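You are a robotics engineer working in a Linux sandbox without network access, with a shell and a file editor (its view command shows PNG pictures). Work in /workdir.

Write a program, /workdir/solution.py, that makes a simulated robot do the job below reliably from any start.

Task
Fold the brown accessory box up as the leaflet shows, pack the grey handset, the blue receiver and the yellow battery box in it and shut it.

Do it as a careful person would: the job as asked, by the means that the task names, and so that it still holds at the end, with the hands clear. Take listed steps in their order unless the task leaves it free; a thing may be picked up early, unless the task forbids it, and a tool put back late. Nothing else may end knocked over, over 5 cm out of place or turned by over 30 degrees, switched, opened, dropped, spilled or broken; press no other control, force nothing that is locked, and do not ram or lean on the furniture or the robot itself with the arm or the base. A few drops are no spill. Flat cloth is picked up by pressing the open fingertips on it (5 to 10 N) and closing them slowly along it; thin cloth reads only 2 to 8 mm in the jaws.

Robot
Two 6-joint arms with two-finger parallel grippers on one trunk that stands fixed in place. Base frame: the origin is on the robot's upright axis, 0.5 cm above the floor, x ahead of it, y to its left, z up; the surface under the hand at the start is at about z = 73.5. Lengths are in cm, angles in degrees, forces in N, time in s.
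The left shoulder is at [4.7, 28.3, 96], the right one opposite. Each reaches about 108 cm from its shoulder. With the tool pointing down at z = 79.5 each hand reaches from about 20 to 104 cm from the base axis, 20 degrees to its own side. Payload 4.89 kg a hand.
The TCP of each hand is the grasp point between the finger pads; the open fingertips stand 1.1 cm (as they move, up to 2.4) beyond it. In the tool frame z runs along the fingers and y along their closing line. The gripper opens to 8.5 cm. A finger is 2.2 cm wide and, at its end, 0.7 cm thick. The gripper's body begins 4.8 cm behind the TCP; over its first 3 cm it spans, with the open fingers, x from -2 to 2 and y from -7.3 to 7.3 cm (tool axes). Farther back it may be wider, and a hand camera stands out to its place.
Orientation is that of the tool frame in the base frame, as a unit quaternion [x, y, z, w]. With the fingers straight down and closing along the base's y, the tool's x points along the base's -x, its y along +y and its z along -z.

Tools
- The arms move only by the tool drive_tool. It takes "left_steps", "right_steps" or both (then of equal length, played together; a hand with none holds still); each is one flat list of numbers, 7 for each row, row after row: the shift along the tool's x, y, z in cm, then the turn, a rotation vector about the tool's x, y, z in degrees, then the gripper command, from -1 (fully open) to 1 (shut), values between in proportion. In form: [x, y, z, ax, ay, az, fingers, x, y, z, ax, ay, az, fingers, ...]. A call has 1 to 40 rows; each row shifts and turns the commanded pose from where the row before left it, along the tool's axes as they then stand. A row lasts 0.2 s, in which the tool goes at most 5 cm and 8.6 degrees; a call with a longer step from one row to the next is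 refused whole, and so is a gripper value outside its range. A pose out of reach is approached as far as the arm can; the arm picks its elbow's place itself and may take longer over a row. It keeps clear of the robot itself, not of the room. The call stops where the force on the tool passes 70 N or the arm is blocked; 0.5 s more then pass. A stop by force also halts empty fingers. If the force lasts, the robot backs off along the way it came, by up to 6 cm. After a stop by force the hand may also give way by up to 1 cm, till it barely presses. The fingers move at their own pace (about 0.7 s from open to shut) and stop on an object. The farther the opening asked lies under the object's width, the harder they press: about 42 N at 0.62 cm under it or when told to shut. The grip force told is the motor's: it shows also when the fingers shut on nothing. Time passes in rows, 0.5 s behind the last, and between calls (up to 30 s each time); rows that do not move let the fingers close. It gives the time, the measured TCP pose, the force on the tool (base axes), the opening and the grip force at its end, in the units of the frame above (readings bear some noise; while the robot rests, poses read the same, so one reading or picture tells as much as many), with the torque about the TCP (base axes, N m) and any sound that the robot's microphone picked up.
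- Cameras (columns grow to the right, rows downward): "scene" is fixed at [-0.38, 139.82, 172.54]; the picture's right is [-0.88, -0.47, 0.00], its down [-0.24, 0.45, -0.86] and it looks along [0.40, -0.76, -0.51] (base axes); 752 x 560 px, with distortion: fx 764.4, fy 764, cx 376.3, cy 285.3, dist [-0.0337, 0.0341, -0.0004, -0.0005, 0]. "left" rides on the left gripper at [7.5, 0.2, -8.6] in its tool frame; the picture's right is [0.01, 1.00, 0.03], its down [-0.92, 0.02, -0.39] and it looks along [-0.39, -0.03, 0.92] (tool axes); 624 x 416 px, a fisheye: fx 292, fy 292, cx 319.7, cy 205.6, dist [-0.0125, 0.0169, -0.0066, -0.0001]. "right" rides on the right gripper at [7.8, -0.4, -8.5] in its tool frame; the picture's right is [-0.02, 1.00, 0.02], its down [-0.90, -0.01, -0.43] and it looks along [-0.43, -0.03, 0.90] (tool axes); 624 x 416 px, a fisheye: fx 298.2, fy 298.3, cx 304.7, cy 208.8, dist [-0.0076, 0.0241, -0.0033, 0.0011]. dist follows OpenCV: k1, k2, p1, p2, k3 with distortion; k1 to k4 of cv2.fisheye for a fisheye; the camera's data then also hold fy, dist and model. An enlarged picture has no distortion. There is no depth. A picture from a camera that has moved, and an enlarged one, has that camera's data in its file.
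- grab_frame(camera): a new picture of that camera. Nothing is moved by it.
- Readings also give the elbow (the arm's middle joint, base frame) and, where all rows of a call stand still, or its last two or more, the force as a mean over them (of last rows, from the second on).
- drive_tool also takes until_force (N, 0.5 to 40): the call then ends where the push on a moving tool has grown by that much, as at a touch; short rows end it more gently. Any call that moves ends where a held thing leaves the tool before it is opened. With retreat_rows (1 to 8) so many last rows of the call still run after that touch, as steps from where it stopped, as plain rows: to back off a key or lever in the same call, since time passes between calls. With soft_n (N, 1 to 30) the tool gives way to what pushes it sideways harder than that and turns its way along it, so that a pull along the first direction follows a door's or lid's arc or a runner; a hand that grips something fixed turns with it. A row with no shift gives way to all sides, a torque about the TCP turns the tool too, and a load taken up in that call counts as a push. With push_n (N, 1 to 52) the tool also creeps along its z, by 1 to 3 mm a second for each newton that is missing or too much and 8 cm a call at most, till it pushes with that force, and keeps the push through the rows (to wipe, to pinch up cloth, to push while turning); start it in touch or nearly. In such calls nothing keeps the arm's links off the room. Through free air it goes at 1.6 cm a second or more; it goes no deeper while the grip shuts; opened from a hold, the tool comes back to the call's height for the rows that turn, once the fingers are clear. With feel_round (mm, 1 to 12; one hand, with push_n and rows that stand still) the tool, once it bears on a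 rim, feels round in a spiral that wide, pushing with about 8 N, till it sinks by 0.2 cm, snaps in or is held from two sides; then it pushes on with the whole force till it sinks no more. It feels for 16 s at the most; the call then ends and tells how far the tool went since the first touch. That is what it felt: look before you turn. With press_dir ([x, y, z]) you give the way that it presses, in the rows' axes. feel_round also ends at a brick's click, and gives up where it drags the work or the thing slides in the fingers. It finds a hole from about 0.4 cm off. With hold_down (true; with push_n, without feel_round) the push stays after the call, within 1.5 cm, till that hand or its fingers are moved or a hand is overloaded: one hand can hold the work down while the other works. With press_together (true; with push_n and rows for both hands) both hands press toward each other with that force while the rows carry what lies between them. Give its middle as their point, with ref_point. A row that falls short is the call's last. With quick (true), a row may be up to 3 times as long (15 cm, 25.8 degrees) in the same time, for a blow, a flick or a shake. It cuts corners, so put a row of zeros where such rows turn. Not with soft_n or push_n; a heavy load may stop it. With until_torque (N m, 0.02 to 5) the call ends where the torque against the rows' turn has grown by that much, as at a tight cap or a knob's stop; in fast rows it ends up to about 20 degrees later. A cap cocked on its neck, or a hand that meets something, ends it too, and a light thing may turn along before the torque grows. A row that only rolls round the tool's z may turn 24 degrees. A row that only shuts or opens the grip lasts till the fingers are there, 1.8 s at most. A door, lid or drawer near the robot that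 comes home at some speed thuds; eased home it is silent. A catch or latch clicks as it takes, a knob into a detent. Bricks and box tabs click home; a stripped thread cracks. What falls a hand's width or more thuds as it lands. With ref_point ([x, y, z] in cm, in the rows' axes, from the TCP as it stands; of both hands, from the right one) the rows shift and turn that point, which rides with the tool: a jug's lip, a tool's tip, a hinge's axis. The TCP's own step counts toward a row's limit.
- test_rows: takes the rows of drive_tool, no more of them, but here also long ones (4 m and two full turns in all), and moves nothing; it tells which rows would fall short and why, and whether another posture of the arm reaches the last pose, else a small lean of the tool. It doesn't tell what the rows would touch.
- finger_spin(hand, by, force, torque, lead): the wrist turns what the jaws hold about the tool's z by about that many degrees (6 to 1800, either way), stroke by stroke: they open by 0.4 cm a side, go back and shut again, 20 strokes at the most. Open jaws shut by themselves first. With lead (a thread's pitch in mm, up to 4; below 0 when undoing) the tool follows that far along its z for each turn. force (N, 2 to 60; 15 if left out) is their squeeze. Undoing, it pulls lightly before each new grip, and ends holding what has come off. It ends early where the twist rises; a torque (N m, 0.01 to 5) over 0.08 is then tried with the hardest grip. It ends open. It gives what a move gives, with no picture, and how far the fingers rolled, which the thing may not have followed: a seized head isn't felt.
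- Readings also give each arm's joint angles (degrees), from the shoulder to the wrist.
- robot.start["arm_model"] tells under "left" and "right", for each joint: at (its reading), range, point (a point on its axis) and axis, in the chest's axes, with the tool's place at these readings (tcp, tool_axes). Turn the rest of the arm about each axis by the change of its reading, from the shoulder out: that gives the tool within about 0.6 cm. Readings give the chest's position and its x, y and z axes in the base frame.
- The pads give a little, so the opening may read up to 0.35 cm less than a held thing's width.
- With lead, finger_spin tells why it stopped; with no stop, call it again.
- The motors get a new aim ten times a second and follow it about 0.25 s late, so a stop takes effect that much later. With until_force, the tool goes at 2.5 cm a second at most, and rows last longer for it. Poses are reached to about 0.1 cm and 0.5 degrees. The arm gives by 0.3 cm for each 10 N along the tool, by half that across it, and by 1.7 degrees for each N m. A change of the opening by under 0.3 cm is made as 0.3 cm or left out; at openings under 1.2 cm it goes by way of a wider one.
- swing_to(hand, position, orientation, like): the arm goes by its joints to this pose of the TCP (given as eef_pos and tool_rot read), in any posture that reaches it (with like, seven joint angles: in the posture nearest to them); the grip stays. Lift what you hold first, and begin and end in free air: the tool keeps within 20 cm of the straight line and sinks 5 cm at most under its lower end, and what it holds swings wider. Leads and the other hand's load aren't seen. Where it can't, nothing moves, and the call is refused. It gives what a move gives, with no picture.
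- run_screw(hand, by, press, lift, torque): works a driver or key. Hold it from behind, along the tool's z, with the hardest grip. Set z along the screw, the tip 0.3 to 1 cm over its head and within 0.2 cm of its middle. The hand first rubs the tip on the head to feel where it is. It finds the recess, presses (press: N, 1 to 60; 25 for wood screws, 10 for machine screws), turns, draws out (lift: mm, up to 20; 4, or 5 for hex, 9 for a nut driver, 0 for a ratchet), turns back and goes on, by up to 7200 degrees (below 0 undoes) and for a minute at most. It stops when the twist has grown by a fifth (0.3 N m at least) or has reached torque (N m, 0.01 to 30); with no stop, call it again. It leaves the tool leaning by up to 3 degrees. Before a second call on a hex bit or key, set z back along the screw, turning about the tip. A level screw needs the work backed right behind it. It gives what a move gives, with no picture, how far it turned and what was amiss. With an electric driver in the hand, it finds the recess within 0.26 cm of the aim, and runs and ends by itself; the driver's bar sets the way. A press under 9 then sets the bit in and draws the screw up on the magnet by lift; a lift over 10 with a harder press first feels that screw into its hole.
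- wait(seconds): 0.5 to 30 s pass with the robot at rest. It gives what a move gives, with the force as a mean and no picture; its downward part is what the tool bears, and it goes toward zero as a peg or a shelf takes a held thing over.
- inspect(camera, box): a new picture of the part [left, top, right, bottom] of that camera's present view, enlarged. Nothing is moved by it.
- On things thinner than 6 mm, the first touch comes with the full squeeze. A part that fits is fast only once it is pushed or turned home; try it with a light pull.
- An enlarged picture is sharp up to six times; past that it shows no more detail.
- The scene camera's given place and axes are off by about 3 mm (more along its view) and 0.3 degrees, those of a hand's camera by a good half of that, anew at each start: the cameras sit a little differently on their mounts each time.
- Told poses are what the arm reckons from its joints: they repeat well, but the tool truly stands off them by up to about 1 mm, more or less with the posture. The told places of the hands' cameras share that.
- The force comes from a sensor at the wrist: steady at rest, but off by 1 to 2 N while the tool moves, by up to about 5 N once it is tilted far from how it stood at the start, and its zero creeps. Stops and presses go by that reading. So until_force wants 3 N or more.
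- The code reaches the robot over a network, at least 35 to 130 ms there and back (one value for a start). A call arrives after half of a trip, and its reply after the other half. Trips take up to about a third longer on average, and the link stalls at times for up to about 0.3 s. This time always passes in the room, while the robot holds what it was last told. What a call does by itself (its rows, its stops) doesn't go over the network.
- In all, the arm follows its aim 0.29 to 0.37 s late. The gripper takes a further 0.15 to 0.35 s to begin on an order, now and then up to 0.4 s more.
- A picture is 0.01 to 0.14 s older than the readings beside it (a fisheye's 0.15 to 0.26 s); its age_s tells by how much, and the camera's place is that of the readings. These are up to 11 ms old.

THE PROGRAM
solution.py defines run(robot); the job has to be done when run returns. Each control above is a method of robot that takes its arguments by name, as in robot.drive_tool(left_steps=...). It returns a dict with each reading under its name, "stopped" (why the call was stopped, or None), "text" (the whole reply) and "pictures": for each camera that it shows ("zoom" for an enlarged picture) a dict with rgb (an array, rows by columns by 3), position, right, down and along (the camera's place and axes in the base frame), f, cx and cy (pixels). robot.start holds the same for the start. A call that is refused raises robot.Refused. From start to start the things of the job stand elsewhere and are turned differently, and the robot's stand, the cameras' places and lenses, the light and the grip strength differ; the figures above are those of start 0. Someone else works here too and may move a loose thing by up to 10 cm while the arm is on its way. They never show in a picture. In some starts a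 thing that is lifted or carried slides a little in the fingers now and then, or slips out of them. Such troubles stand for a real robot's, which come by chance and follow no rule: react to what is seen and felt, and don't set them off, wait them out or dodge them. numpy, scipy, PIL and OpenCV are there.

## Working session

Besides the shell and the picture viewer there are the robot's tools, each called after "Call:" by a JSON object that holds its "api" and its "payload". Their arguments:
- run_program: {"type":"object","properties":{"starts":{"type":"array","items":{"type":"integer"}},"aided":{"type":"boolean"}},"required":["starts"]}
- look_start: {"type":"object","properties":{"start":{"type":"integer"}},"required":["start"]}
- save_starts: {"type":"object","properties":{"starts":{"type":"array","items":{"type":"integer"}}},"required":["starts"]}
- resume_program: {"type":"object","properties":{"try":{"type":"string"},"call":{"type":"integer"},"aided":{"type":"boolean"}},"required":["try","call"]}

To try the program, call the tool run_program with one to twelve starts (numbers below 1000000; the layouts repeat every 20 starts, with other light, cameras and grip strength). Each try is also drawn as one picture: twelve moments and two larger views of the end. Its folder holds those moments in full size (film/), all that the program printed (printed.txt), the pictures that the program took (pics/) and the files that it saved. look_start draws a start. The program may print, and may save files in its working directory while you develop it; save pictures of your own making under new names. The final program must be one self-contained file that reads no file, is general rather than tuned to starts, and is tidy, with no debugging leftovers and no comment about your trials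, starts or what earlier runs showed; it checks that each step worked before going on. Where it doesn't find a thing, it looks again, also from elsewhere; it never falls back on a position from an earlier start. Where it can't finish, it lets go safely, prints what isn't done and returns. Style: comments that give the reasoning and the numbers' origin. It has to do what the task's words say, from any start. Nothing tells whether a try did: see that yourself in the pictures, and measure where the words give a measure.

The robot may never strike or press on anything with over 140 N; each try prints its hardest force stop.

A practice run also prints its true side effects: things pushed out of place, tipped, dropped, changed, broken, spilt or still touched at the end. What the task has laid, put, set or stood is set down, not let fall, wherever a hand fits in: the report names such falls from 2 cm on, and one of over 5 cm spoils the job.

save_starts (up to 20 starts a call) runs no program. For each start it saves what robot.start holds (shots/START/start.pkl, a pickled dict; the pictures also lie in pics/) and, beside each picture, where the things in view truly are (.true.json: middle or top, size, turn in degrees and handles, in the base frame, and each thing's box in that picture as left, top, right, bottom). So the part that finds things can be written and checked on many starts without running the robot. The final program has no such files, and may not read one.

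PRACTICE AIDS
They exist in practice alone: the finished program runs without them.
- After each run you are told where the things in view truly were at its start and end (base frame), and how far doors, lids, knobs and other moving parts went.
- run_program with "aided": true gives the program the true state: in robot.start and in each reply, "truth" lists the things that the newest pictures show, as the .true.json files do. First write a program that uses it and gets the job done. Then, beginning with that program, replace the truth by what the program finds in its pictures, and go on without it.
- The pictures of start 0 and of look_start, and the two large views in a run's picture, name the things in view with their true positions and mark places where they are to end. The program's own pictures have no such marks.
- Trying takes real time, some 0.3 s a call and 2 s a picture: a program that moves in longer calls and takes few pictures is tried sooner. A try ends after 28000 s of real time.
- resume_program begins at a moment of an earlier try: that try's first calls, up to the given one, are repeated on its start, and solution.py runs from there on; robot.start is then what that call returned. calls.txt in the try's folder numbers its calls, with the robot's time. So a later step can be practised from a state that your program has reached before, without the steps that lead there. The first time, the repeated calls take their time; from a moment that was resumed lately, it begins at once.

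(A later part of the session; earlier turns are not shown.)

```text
start 69: the program ran to its end; ended at 559 s after 355 calls; force stops 0; side effects: none; picture: runs/049_start69/film.png
truly, at the start (base frame, cm): brown accessory box middle [70.5, -13.0, 74.6], turned 123.0 degrees; grey handset middle [75.7, -40.9, 75.4], turned 17.0 degrees; brown accessory box inside top [70.4, -13.1, 74.7], turned 123.0 degrees; blue receiver middle [59.2, -40.1, 75.7], turned 90.0 degrees; yellow battery box middle [66.9, 7.8, 75.2], turned -5.0 degrees; brown accessory box right side middle [64.7, -4.0, 74.6], turned to 0.0 degrees (shut 90.0, open 0.0); brown accessory box right back ear middle [56.2, -9.6, 74.6], turned to 0.0 degrees (shut 90.0, open 0.0); brown accessory box right front ear middle [73.4, 1.7, 74.6], turned to -0.0 degrees (shut 90.0, open 0.0); brown accessory box lid flap middle [46.1, -29.0, 74.6], turned to 0.0 degrees (shut 90.0, open 0.0); brown accessory box left lid wing middle [59.0, -32.2, 74.6], turned to 0.0 degrees (shut 90.0, open 0.0); brown accessory box right lid wing middle [48.3, -15.9, 74.6], turned to 0.0 degrees (shut 90.0, open 0.0); brown accessory box lid middle [53.9, -23.9, 74.6], turned to 0.0 degrees (shut 90.0, open 0.0); brown accessory box back wall middle [62.0, -18.6, 74.6], turned to -0.0 degrees (shut 90.0, open 0.0); brown accessory box front wall middle [79.1, -7.4, 74.6], turned to -0.0 degrees (shut 90.0, open 0.0); brown accessory box wall top middle [81.1, -6.1, 74.6], turned to 0.0 degrees (shut 90.0, open 0.0); brown accessory box left back ear middle [67.9, -27.5, 74.6], turned to 0.0 degrees (shut 90.0, open 0.0)
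truly, at the end (base frame, cm): brown accessory box middle [63.2, 4.9, 74.6], turned -180.0 degrees; brown accessory box inside top [63.2, 4.7, 74.7], turned -180.0 degrees; brown accessory box wall top middle [63.2, 12.7, 78.7], turned to 92.9 degrees (shut 90.0, open 0.0); brown accessory box front wall middle [63.2, 13.1, 76.7], turned to 89.3 degrees (shut 90.0, open 0.0); brown accessory box lid flap middle [63.2, 11.9, 77.7], turned to 87.6 degrees (shut 90.0, open 0.0); brown accessory box inner wall middle [63.2, 12.4, 76.7], turned to 86.1 degrees (shut 90.0, open 0.0); brown accessory box right lid wing middle [55.0, 4.5, 77.4], turned to 89.7 degrees (shut 90.0, open 0.0); brown accessory box right side middle [54.6, 4.9, 76.7], turned to 89.7 degrees (shut 90.0, open 0.0); brown accessory box lid middle [63.2, 4.1, 79.0], turned to 91.2 degrees (shut 90.0, open 0.0); brown accessory box back wall middle [63.2, -3.4, 76.7], turned to 86.7 degrees (shut 90.0, open 0.0); brown accessory box left lid wing middle [71.4, 4.5, 77.4], turned to 90.8 degrees (shut 90.0, open 0.0); brown accessory box left side middle [71.9, 4.9, 76.7], turned to 89.4 degrees (shut 90.0, open 0.0)
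truly, parts that move: brown accessory box right side turns from 90 (shut) to 0 (open) degrees: 0 at the start, 0 to 158 on the way, 89.7 at the end; brown accessory box right back ear turns from 90 (shut) to 0 (open) degrees: 0 at the start, -70.2 to 150 on the way, 89.3 at the end; brown accessory box right front ear turns from 90 (shut) to 0 (open) degrees: -0 at the start, -70.3 to 148.6 on the way, 89.5 at the end; brown accessory box lid flap turns from 90 (shut) to 0 (open) degrees: 0 at the start, 0 to 103.9 on the way, 87.6 at the end; brown accessory box left lid wing turns from 90 (shut) to 0 (open) degrees: 0 at the start, 0 to 156.5 on the way, 90.8 at the end; brown accessory box right lid wing turns from 90 (shut) to 0 (open) degrees: 0 at the start, 0 to 157.9 on the way, 89.7 at the end; brown accessory box lid turns from 90 (shut) to 0 (open) degrees: 0 at the start, 0 to 91.2 on the way, 91.2 at the end; brown accessory box back wall turns from 90 (shut) to 0 (open) degrees: -0 at the start, -0.2 to 90.6 on the way, 86.7 at the end
The box is folded, packed and shut.

start 70: the program ran to its end; ended at 571 s after 352 calls; force stops 0; side effects: none; picture: runs/049_start70/film.png
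truly, at the start (base frame, cm): brown accessory box middle [58.3, 6.8, 73.2], turned -1.0 degrees; grey handset middle [80.9, -5.7, 74.0], turned -132.0 degrees; brown accessory box inside top [58.3, 6.9, 73.3], turned -1.0 degrees; blue receiver middle [68.0, -32.4, 74.3], turned 96.0 degrees; yellow battery box middle [55.0, 44.6, 73.8], turned -158.0 degrees; brown accessory box lid middle [58.7, 26.7, 73.2], turned to 0.0 degrees (shut 90.0, open 0.0); brown accessory box left lid wing middle [49.0, 27.2, 73.2], turned to 0.0 degrees (shut 90.0, open 0.0); brown accessory box lid flap middle [59.0, 35.9, 73.2], turned to 0.0 degrees (shut 90.0, open 0.0); brown accessory box back wall middle [58.5, 17.0, 73.2], turned to -0.0 degrees (shut 90.0, open 0.0); brown accessory box left back ear middle [47.8, 17.2, 73.2], turned to 0.0 degrees (shut 90.0, open 0.0); brown accessory box right lid wing middle [68.5, 26.7, 73.2], turned to 0.0 degrees (shut 90.0, open 0.0); brown accessory box right back ear middle [69.2, 16.7, 73.2], turned to 0.0 degrees (shut 90.0, open 0.0); brown accessory box left side middle [47.6, 7.0, 73.2], turned to 0.0 degrees (shut 90.0, open 0.0); box leaflet middle [84.1, 26.1, 86.3], turned -80.0 degrees; brown accessory box right side middle [69.0, 6.5, 73.2], turned to 0.0 degrees (shut 90.0, open 0.0); brown accessory box inner wall middle [57.9, -8.2, 73.2], turned to 0.0 degrees (shut 90.0, open 0.0)
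truly, at the end (base frame, cm): brown accessory box middle [61.9, -4.1, 73.2], turned 7.0 degrees; blue receiver middle [60.3, -7.0, 74.6], turned 97.0 degrees; brown accessory box wall top middle [62.8, -11.9, 77.3], turned to 91.3 degrees (shut 90.0, open 0.0); brown accessory box front wall middle [62.8, -12.2, 75.2], turned to 89.3 degrees (shut 90.0, open 0.0); brown accessory box lid flap middle [62.7, -11.1, 76.5], turned to 88.2 degrees (shut 90.0, open 0.0); box leaflet middle [84.1, 26.1, 86.3], turned -80.0 degrees; brown accessory box left lid wing middle [53.6, -4.7, 76.2], turned to 88.8 degrees (shut 90.0, open 0.0); brown accessory box left side middle [53.2, -5.1, 75.2], turned to 89.5 degrees (shut 90.0, open 0.0); brown accessory box lid middle [61.8, -3.4, 77.7], turned to 90.1 degrees (shut 90.0, open 0.0); brown accessory box back wall middle [60.9, 4.1, 75.2], turned to 86.6 degrees (shut 90.0, open 0.0); brown accessory box right side middle [70.5, -3.1, 75.2], turned to 89.4 degrees (shut 90.0, open 0.0)
truly, parts that move: brown accessory box lid turns from 90 (shut) to 0 (open) degrees: 0 at the start, -0.8 to 90.1 on the way, 90.1 at the end; brown accessory box left lid wing turns from 90 (shut) to 0 (open) degrees: 0 at the start, 0 to 152.6 on the way, 88.8 at the end; brown accessory box lid flap turns from 90 (shut) to 0 (open) degrees: 0 at the start, 0 to 106.6 on the way, 88.2 at the end; brown accessory box back wall turns from 90 (shut) to 0 (open) degrees: -0 at the start, -0.2 to 90.6 on the way, 86.6 at the end; brown accessory box left back ear turns from 90 (shut) to 0 (open) degrees: 0 at the start, -44.6 to 148.7 on the way, 89.2 at the end; brown accessory box right lid wing turns from 90 (shut) to 0 (open) degrees: 0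 at the start, 0 to 155.6 on the way, 90.5 at the end; brown accessory box right back ear turns from 90 (shut) to 0 (open) degrees: 0 at the start, -61.8 to 148.7 on the way, 89.2 at the end; brown accessory box left side turns from 90 (shut) to 0 (open) degrees: 0 at the start, 0 to 150.7 on the way, 89.5 at the end
The box is folded, packed and shut.

start 71: the program ran to its end; ended at 500 s after 301 calls; force stops 0; side effects: none; picture: runs/049_start71/film.png
truly, at the start (base frame, cm): brown accessory box middle [74.9, -4.1, 74.5], turned 38.0 degrees; grey handset middle [88.5, -30.9, 75.3], turned 170.0 degrees; brown accessory box inside top [74.8, -3.9, 74.7], turned 38.0 degrees; blue receiver middle [74.0, -36.2, 75.6], turned -60.0 degrees; yellow battery box middle [67.4, 44.6, 75.2], turned -16.0 degrees; brown accessory box lid flap middle [56.9, 18.9, 74.5], turned to 0.0 degrees (shut 90.0, open 0.0); brown accessory box lid middle [62.6, 11.6, 74.5], turned to 0.0 degrees (shut 90.0, open 0.0); brown accessory box right lid wing middle [70.1, 17.9, 74.5], turned to 0.0 degrees (shut 90.0, open 0.0); brown accessory box left lid wing middle [54.8, 5.8, 74.5], turned to 0.0 degrees (shut 90.0, open 0.0); brown accessory box back wall middle [68.6, 4.0, 74.5], turned to -0.0 degrees (shut 90.0, open 0.0); brown accessory box right back ear middle [77.1, 10.5, 74.5], turned to 0.0 degrees (shut 90.0, open 0.0); brown accessory box left back ear middle [60.3, -2.7, 74.5], turned to 0.0 degrees (shut 90.0, open 0.0); brown accessory box right side middle [83.4, 2.6, 74.5], turned to 0.0 degrees (shut 90.0, open 0.0); brown accessory box left front ear middle [72.9, -18.8, 74.5], turned to -0.0 degrees (shut 90.0, open 0.0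); brown accessory box left side middle [66.5, -10.7, 74.5], turned to 0.0 degrees (shut 90.0, open 0.0); brown accessory box front wall middle [81.2, -12.1, 74.5], turned to -0.0 degrees (shut 90.0, open 0.0)
truly, at the end (base frame, cm): brown accessory box middle [68.5, -4.4, 74.5], turned 0.0 degrees; blue receiver middle [67.0, -6.9, 75.9], turned -90.0 degrees; brown accessory box wall top middle [68.5, -12.3, 78.6], turned to 92.2 degrees (shut 90.0, open 0.0); brown accessory box front wall middle [68.5, -12.6, 76.6], turned to 89.3 degrees (shut 90.0, open 0.0); brown accessory box lid flap middle [68.5, -11.4, 77.8], turned to 88.0 degrees (shut 90.0, open 0.0); brown accessory box left lid wing middle [60.3, -4.0, 77.5], turned to 89.6 degrees (shut 90.0, open 0.0); brown accessory box left side middle [59.9, -4.4, 76.6], turned to 89.6 degrees (shut 90.0, open 0.0); brown accessory box lid middle [68.5, -3.6, 79.0], turned to 90.3 degrees (shut 90.0, open 0.0); brown accessory box back wall middle [68.6, 3.9, 76.6], turned to 86.6 degrees (shut 90.0, open 0.0); brown accessory box right side middle [77.2, -4.4, 76.6], turned to 89.6 degrees (shut 90.0, open 0.0)
truly, parts that move: brown accessory box lid flap turns from 90 (shut) to 0 (open) degrees: 0 at the start, 0 to 108.8 on the way, 88 at the end; brown accessory box lid turns from 90 (shut) to 0 (open) degrees: 0 at the start, -0.1 to 90.3 on the way, 90.3 at the end; brown accessory box right lid wing turns from 90 (shut) to 0 (open) degrees: 0 at the start, 0 to 154.5 on the way, 89.8 at the end; brown accessory box left lid wing turns from 90 (shut) to 0 (open) degrees: 0 at the start, 0 to 154 on the way, 89.6 at the end; brown accessory box back wall turns from 90 (shut) to 0 (open) degrees: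 -0 at the start, -0.2 to 90.6 on the way, 86.6 at the end; brown accessory box right back ear turns from 90 (shut) to 0 (open) degrees: 0 at the start, -68.9 to 150.2 on the way, 89.3 at the end; brown accessory box left back ear turns from 90 (shut) to 0 (open) degrees: 0 at the start, -69.8 to 148 on the way, 89.3 at the end; brown accessory box right side turns from 90 (shut) to 0 (open) degrees: 0 at the start, 0 to 157.7 on the way, 89.6 at the end
The box is folded, packed and shut.

start 72: the program ran to its end; ended at 510 s after 314 calls; force stops 0; side effects: none; picture: runs/049_start72/film.png
truly, at the start (base frame, cm): brown accessory box middle [63.9, -12.1, 74.8], turned 42.0 degrees; grey handset middle [63.0, -44.4, 75.6], turned -102.0 degrees; brown accessory box inside top [63.8, -12.0, 75.0], turned 42.0 degrees; blue receiver middle [89.2, -25.8, 75.9], turned -77.0 degrees; yellow battery box middle [71.5, 18.1, 75.5], turned -45.0 degrees; brown accessory box left front ear middle [62.9, -27.0, 74.8], turned to 0.0 degrees (shut 90.0, open 0.0); brown accessory box right lid wing middle [57.7, 9.4, 74.8], turned to 0.0 degrees (shut 90.0, open 0.0); brown accessory box right back ear middle [65.1, 2.6, 74.8], turned to 0.0 degrees (shut 90.0, open 0.0); brown accessory box left side middle [56.0, -19.3, 74.8], turned to 0.0 degrees (shut 90.0, open 0.0); brown accessory box inner wall middle [73.9, -23.2, 74.8], turned to 0.0 degrees (shut 90.0, open 0.0); brown accessory box wall top middle [72.4, -21.5, 74.8], turned to -0.0 degrees (shut 90.0, open 0.0); brown accessory box lid middle [50.6, 2.7, 74.8], turned to -0.0 degrees (shut 90.0, open 0.0); brown accessory box front wall middle [70.8, -19.7, 74.8], turned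 to -0.0 degrees (shut 90.0, open 0.0); brown accessory box back wall middle [57.1, -4.5, 74.8], turned to -0.0 degrees (shut 90.0, open 0.0); brown accessory box lid flap middle [44.4, 9.6, 74.8], turned to 0.0 degrees (shut 90.0, open 0.0); brown accessory box right side middle [71.9, -5.0, 74.8], turned to 0.0 degrees (shut 90.0, open 0.0)
truly, at the end (base frame, cm): brown accessory box middle [62.6, -4.2, 74.8], turned 1.0 degrees; brown accessory box wall top middle [62.8, -12.1, 78.9], turned to 92.5 degrees (shut 90.0, open 0.0); brown accessory box front wall middle [62.8, -12.4, 76.9], turned to 89.3 degrees (shut 90.0, open 0.0); brown accessory box lid flap middle [62.8, -11.2, 77.8], turned to 87.5 degrees (shut 90.0, open 0.0); brown accessory box left lid wing middle [54.4, -4.0, 77.6], turned to 89.6 degrees (shut 90.0, open 0.0); brown accessory box left side middle [53.9, -4.4, 76.9], turned to 89.6 degrees (shut 90.0, open 0.0); brown accessory box lid middle [62.6, -3.5, 79.2], turned to 91.2 degrees (shut 90.0, open 0.0); brown accessory box back wall middle [62.4, 4.1, 76.9], turned to 86.7 degrees (shut 90.0, open 0.0); brown accessory box right side middle [71.3, -4.0, 76.9], turned to 89.3 degrees (shut 90.0, open 0.0)
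truly, parts that move: brown accessory box left front ear turns from 90 (shut) to 0 (open) degrees: 0 at the start, -51.3 to 150.6 on the way, 89.5 at the end; brown accessory box right lid wing turns from 90 (shut) to 0 (open) degrees: 0 at the start, 0 to 157.4 on the way, 91.6 at the end; brown accessory box right back ear turns from 90 (shut) to 0 (open) degrees: 0 at the start, -70 to 148.3 on the way, 89.2 at the end; brown accessory box left side turns from 90 (shut) to 0 (open) degrees: 0 at the start, 0 to 152.5 on the way, 89.6 at the end; brown accessory box inner wall turns from 90 (shut) to 0 (open) degrees: 0 at the start, 0 to 123.8 on the way, 86.5 at the end; brown accessory box wall top turns from 90 (shut) to 0 (open) degrees: -0 at the start, -0 to 94.4 on the way, 92.5 at the end; brown accessory box lid turns from 90 (shut) to 0 (open) degrees: -0 at the start, -0.1 to 91.2 on the way, 91.2 at the end; brown accessory box front wall turns from 90 (shut) to 0 (open) degrees: -0 at the start, -0.1 to 90.7 on the way, 89.3 at the end
The box is folded, packed and shut.

start 73: the program ran to its end; ended at 509 s after 316 calls; force stops 0; side effects: none; picture: runs/049_start73/film.png
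truly, at the start (base frame, cm): brown accessory box middle [70.6, -20.1, 74.7], turned 25.0 degrees; grey handset middle [55.4, -53.2, 75.5], turned 79.0 degrees; brown accessory box inside top [70.5, -19.9, 74.9], turned 25.0 degrees; blue receiver middle [57.9, -35.3, 75.8], turned 81.0 degrees; yellow battery box middle [83.4, 27.9, 75.4], turned 37.0 degrees; brown accessory box left front ear middle [65.3, -34.1, 74.7], turned to -0.0 degrees (shut 90.0, open 0.0); brown accessory box inner wall middle [77.0, -33.6, 74.7], turned to 0.0 degrees (shut 90.0, open 0.0); brown accessory box lid flap middle [58.1, 6.3, 74.7], turned to 0.0 degrees (shut 90.0, open 0.0); brown accessory box wall top middle [75.9, -31.5, 74.7], turned to -0.0 degrees (shut 90.0, open 0.0); brown accessory box lid middle [62.0, -2.1, 74.7], turned to -0.0 degrees (shut 90.0, open 0.0); brown accessory box front wall middle [74.9, -29.3, 74.7], turned to -0.0 degrees (shut 90.0, open 0.0); brown accessory box left lid wing middle [53.1, -6.0, 74.7], turned to 0.0 degrees (shut 90.0, open 0.0); brown accessory box left side middle [60.9, -24.7, 74.7], turned to 0.0 degrees (shut 90.0, open 0.0); brown accessory box right lid wing middle [70.7, 2.3, 74.7], turned to 0.0 degrees (shut 90.0, open 0.0); brown accessory box back wall middle [66.2, -10.8, 74.7], turned to -0.0 degrees (shut 90.0, open 0.0); brown accessory box left back ear middle [56.6, -15.5, 74.7], turned to 0.0 degrees (shut 90.0, open 0.0)
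truly, at the end (base frame, cm): blue receiver middle [65.2, -12.9, 76.1], turned 90.0 degrees; brown accessory box wall top middle [67.2, -18.1, 78.8], turned to 92.4 degrees (shut 90.0, open 0.0); brown accessory box front wall middle [67.2, -18.5, 76.8], turned to 89.3 degrees (shut 90.0, open 0.0); brown accessory box lid flap middle [67.2, -17.3, 77.9], turned to 87.8 degrees (shut 90.0, open 0.0); brown accessory box left lid wing middle [59.0, -9.9, 77.6], turned to 89.8 degrees (shut 90.0, open 0.0); brown accessory box left side middle [58.5, -10.3, 76.8], turned to 89.6 degrees (shut 90.0, open 0.0); brown accessory box lid middle [67.2, -9.5, 79.2], turned to 90.9 degrees (shut 90.0, open 0.0); brown accessory box right side middle [75.9, -10.3, 76.8], turned to 89.4 degrees (shut 90.0, open 0.0); brown accessory box back wall middle [67.2, -2.0, 76.8], turned to 86.7 degrees (shut 90.0, open 0.0)
truly, parts that move: brown accessory box left front ear turns from 90 (shut) to 0 (open) degrees: -0 at the start, -57.5 to 150.3 on the way, 89.5 at the end; brown accessory box inner wall turns from 90 (shut) to 0 (open) degrees: 0 at the start, 0 to 124.9 on the way, 86.6 at the end; brown accessory box lid flap turns from 90 (shut) to 0 (open) degrees: 0 at the start, 0 to 105.3 on the way, 87.8 at the end; brown accessory box wall top turns from 90 (shut) to 0 (open) degrees: -0 at the start, -0 to 94.3 on the way, 92.4 at the end; brown accessory box lid turns from 90 (shut) to 0 (open) degrees: -0 at the start, -0.1 to 90.9 on the way, 90.9 at the end; brown accessory box front wall turns from 90 (shut) to 0 (open) degrees: -0 at the start, -0.1 to 90.7 on the way, 89.3 at the end; brown accessory box left lid wing turns from 90 (shut) to 0 (open) degrees: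 0 at the start, 0 to 157 on the way, 89.8 at the end; brown accessory box left side turns from 90 (shut) to 0 (open) degrees: 0 at the start, 0 to 154.2 on the way, 89.6 at the end
The box is folded, packed and shut.

start 74: the program ran to its end; ended at 559 s after 352 calls; force stops 0; side effects: none; picture: runs/049_start74/film.png
truly, at the start (base frame, cm): brown accessory box middle [68.6, -1.7, 73.7], turned 134.0 degrees; grey handset middle [58.7, -36.8, 74.5], turned -159.0 degrees; brown accessory box inside top [68.5, -1.8, 73.8], turned 134.0 degrees; blue receiver middle [80.2, -28.6, 74.8], turned -84.0 degrees; yellow battery box middle [62.5, 19.6, 74.3], turned 108.0 degrees; brown accessory box right side middle [61.2, 6.1, 73.7], turned to 0.0 degrees (shut 90.0, open 0.0); brown accessory box left lid wing middle [60.8, -22.7, 73.7], turned to 0.0 degrees (shut 90.0, open 0.0); brown accessory box right front ear middle [68.7, 13.3, 73.7], turned to -0.0 degrees (shut 90.0, open 0.0); brown accessory box right back ear middle [53.9, -0.9, 73.7], turned to 0.0 degrees (shut 90.0, open 0.0); brown accessory box left back ear middle [68.7, -16.4, 73.7], turned to 0.0 degrees (shut 90.0, open 0.0); brown accessory box lid flap middle [47.5, -21.8, 73.7], turned to 0.0 degrees (shut 90.0, open 0.0); brown accessory box lid middle [54.2, -15.4, 73.7], turned to 0.0 degrees (shut 90.0, open 0.0); brown accessory box front wall middle [76.0, 5.4, 73.7], turned to -0.0 degrees (shut 90.0, open 0.0); brown accessory box wall top middle [77.7, 7.1, 73.7], turned to 0.0 degrees (shut 90.0, open 0.0); brown accessory box right lid wing middle [47.3, -8.6, 73.7], turned to 0.0 degrees (shut 90.0, open 0.0); brown accessory box inner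 wall middle [79.4, 8.7, 73.7], turned to 0.0 degrees (shut 90.0, open 0.0)
truly, at the end (base frame, cm): brown accessory box inside top [62.8, 8.6, 73.8], turned 179.0 degrees; brown accessory box wall top middle [62.9, 16.6, 77.8], turned to 92.8 degrees (shut 90.0, open 0.0); brown accessory box front wall middle [62.9, 16.9, 75.7], turned to 89.3 degrees (shut 90.0, open 0.0); brown accessory box lid flap middle [62.9, 15.8, 76.6], turned to 87.2 degrees (shut 90.0, open 0.0); brown accessory box inner wall middle [62.9, 16.2, 75.7], turned to 86.2 degrees (shut 90.0, open 0.0); brown accessory box right lid wing middle [54.6, 8.4, 76.4], turned to 89.9 degrees (shut 90.0, open 0.0); brown accessory box right side middle [54.1, 8.9, 75.7], turned to 90.7 degrees (shut 90.0, open 0.0); brown accessory box lid middle [62.8, 8.0, 78.0], turned to 91.7 degrees (shut 90.0, open 0.0); brown accessory box left lid wing middle [71.0, 8.2, 76.4], turned to 89.3 degrees (shut 90.0, open 0.0); brown accessory box left side middle [71.4, 8.6, 75.7], turned to 90.5 degrees (shut 90.0, open 0.0); brown accessory box back wall middle [62.7, 0.5, 75.7], turned to 86.7 degrees (shut 90.0, open 0.0)
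truly, parts that move: brown accessory box right side turns from 90 (shut) to 0 (open) degrees: 0 at the start, 0 to 157.5 on the way, 90.7 at the end; brown accessory box left lid wing turns from 90 (shut) to 0 (open) degrees: 0 at the start, 0 to 154.1 on the way, 89.3 at the end; brown accessory box right front ear turns from 90 (shut) to 0 (open) degrees: -0 at the start, -68.4 to 149.4 on the way, 89.5 at the end; brown accessory box right back ear turns from 90 (shut) to 0 (open) degrees: 0 at the start, -68.3 to 150.6 on the way, 89.3 at the end; brown accessory box left back ear turns from 90 (shut) to 0 (open) degrees: 0 at the start, -72 to 150.6 on the way, 89.3 at the end; brown accessory box lid flap turns from 90 (shut) to 0 (open) degrees: 0 at the start, 0 to 105.5 on the way, 87.2 at the end; brown accessory box lid turns from 90 (shut) to 0 (open) degrees: 0 at the start, -0.1 to 91.7 on the way, 91.7 at the end; brown accessory box front wall turns from 90 (shut) to 0 (open) degrees: -0 at the start, -0.1 to 90.8 on the way, 89.3 at the end
Looking again: the battery box is no longer where it was
The box is folded, packed and shut.
```

```bash
cd /workdir && ls runs/049_start67 && cat runs/049_start67/printed.txt && cat runs/049_start67/calls.txt | cut -c1-220 | head -150
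```

```text
calls.txt
film
film.png
pics
printed.txt
solution.py
Looking again: the box is no longer where it was
Looking again: the box is no longer where it was
Looking again: the box is no longer where it was
Looking again: the box is no longer where it was
Looking again: the box is no longer where it was
Stopped: the lid would not stay shut. Not done: shutting the box.
1 3.1 s drive_tool
2 4.2 s wait
3 4.3 s grab_frame
4 4.5 s grab_frame
5 7.6 s drive_tool
6 8.7 s wait
7 8.8 s grab_frame
8 9.0 s grab_frame
9 13.6 s drive_tool
10 14.7 s wait
11 14.8 s grab_frame
12 15.0 s grab_frame
13 17.1 s drive_tool
14 18.2 s wait
15 18.3 s grab_frame
16 18.5 s grab_frame
17 19.7 s drive_tool
18 20.9 s drive_tool
19 22.0 s drive_tool
20 27.1 s drive_tool
21 29.9 s drive_tool
22 30.8 s drive_tool
23 31.9 s wait
24 32.0 s grab_frame
25 34.4 s drive_tool
26 36.8 s drive_tool
27 38.7 s drive_tool
28 39.6 s drive_tool
29 42.4 s drive_tool
30 44.1 s drive_tool
31 46.0 s drive_tool
32 47.2 s drive_tool
33 49.1 s drive_tool
34 50.2 s wait
35 50.3 s grab_frame
36 54.1 s drive_tool
37 55.2 s wait
38 55.2 s grab_frame
39 55.4 s grab_frame
40 56.6 s drive_tool
41 58.1 s drive_tool
42 58.9 s drive_tool
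43 59.8 s drive_tool
44 64.9 s drive_tool
45 69.0 s drive_tool
46 70.1 s wait
47 70.2 s grab_frame
48 70.3 s grab_frame
49 73.7 s drive_tool
50 74.7 s wait
51 74.8 s grab_frame
52 75.0 s grab_frame
53 76.2 s drive_tool
54 78.0 s drive_tool
55 79.3 s drive_tool
56 80.6 s drive_tool
57 81.5 s drive_tool
58 83.4 s drive_tool
59 84.7 s drive_tool
60 86.4 s drive_tool
61 88.7 s drive_tool
62 94.2 s wait
63 96.6 s drive_tool
64 98.4 s drive_tool
65 99.5 s drive_tool
66 100.9 s drive_tool
67 102.2 s drive_tool
68 104.1 s drive_tool
69 105.3 s drive_tool
70 107.0 s drive_tool
71 109.3 s drive_tool
72 114.9 s wait
73 116.4 s drive_tool
74 119.2 s drive_tool
75 120.3 s wait
76 120.4 s grab_frame
77 120.6 s grab_frame
78 124.4 s drive_tool
79 125.5 s wait
80 125.6 s grab_frame
81 125.8 s grab_frame
82 127.0 s drive_tool
83 128.4 s drive_tool
84 131.3 s drive_tool
85 135.9 s wait
86 138.0 s drive_tool
87 140.9 s drive_tool
88 142.0 s drive_tool
89 144.9 s drive_tool
90 149.4 s wait
91 151.7 s drive_tool
92 154.7 s drive_tool
93 155.8 s wait
94 155.9 s grab_frame
95 156.0 s grab_frame
96 157.2 s drive_tool
97 158.7 s drive_tool
98 161.6 s drive_tool
99 166.2 s wait
100 168.3 s drive_tool
101 170.4 s drive_tool
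102 171.5 s drive_tool
103 174.3 s drive_tool
104 178.9 s wait
105 181.0 s drive_tool
106 183.7 s drive_tool
107 184.8 s wait
108 184.9 s grab_frame
109 185.0 s grab_frame
110 189.0 s drive_tool
111 190.1 s wait
112 190.2 s grab_frame
113 190.3 s grab_frame
114 191.5 s drive_tool
115 193.2 s drive_tool
116 194.5 s drive_tool
117 195.8 s drive_tool
118 196.7 s drive_tool
119 198.6 s drive_tool
120 199.8 s drive_tool
121 202.3 s drive_tool
122 204.3 s drive_tool
123 206.1 s drive_tool
124 207.0 s drive_tool
125 207.9 s drive_tool
126 209.0 s drive_tool
127 209.9 s drive_tool
128 210.9 s drive_tool
129 212.6 s drive_tool
130 213.7 s drive_tool
131 215.2 s drive_tool
132 217.0 s drive_tool
133 218.3 s drive_tool
134 219.8 s drive_tool
135 220.6 s drive_tool
136 221.5 s drive_tool
137 222.6 s drive_tool
138 223.5 s drive_tool
139 224.4 s drive_tool
140 225.2 s drive_tool
141 226.3 s drive_tool
142 228.5 s drive_tool
143 233.3 s drive_tool
144 234.3 s wait
145 234.4 s grab_frame
146 234.6 s grab_frame
147 238.3 s drive_tool
148 239.4 s wait
149 239.5 s grab_frame
150 239.6 s grab_frame
```

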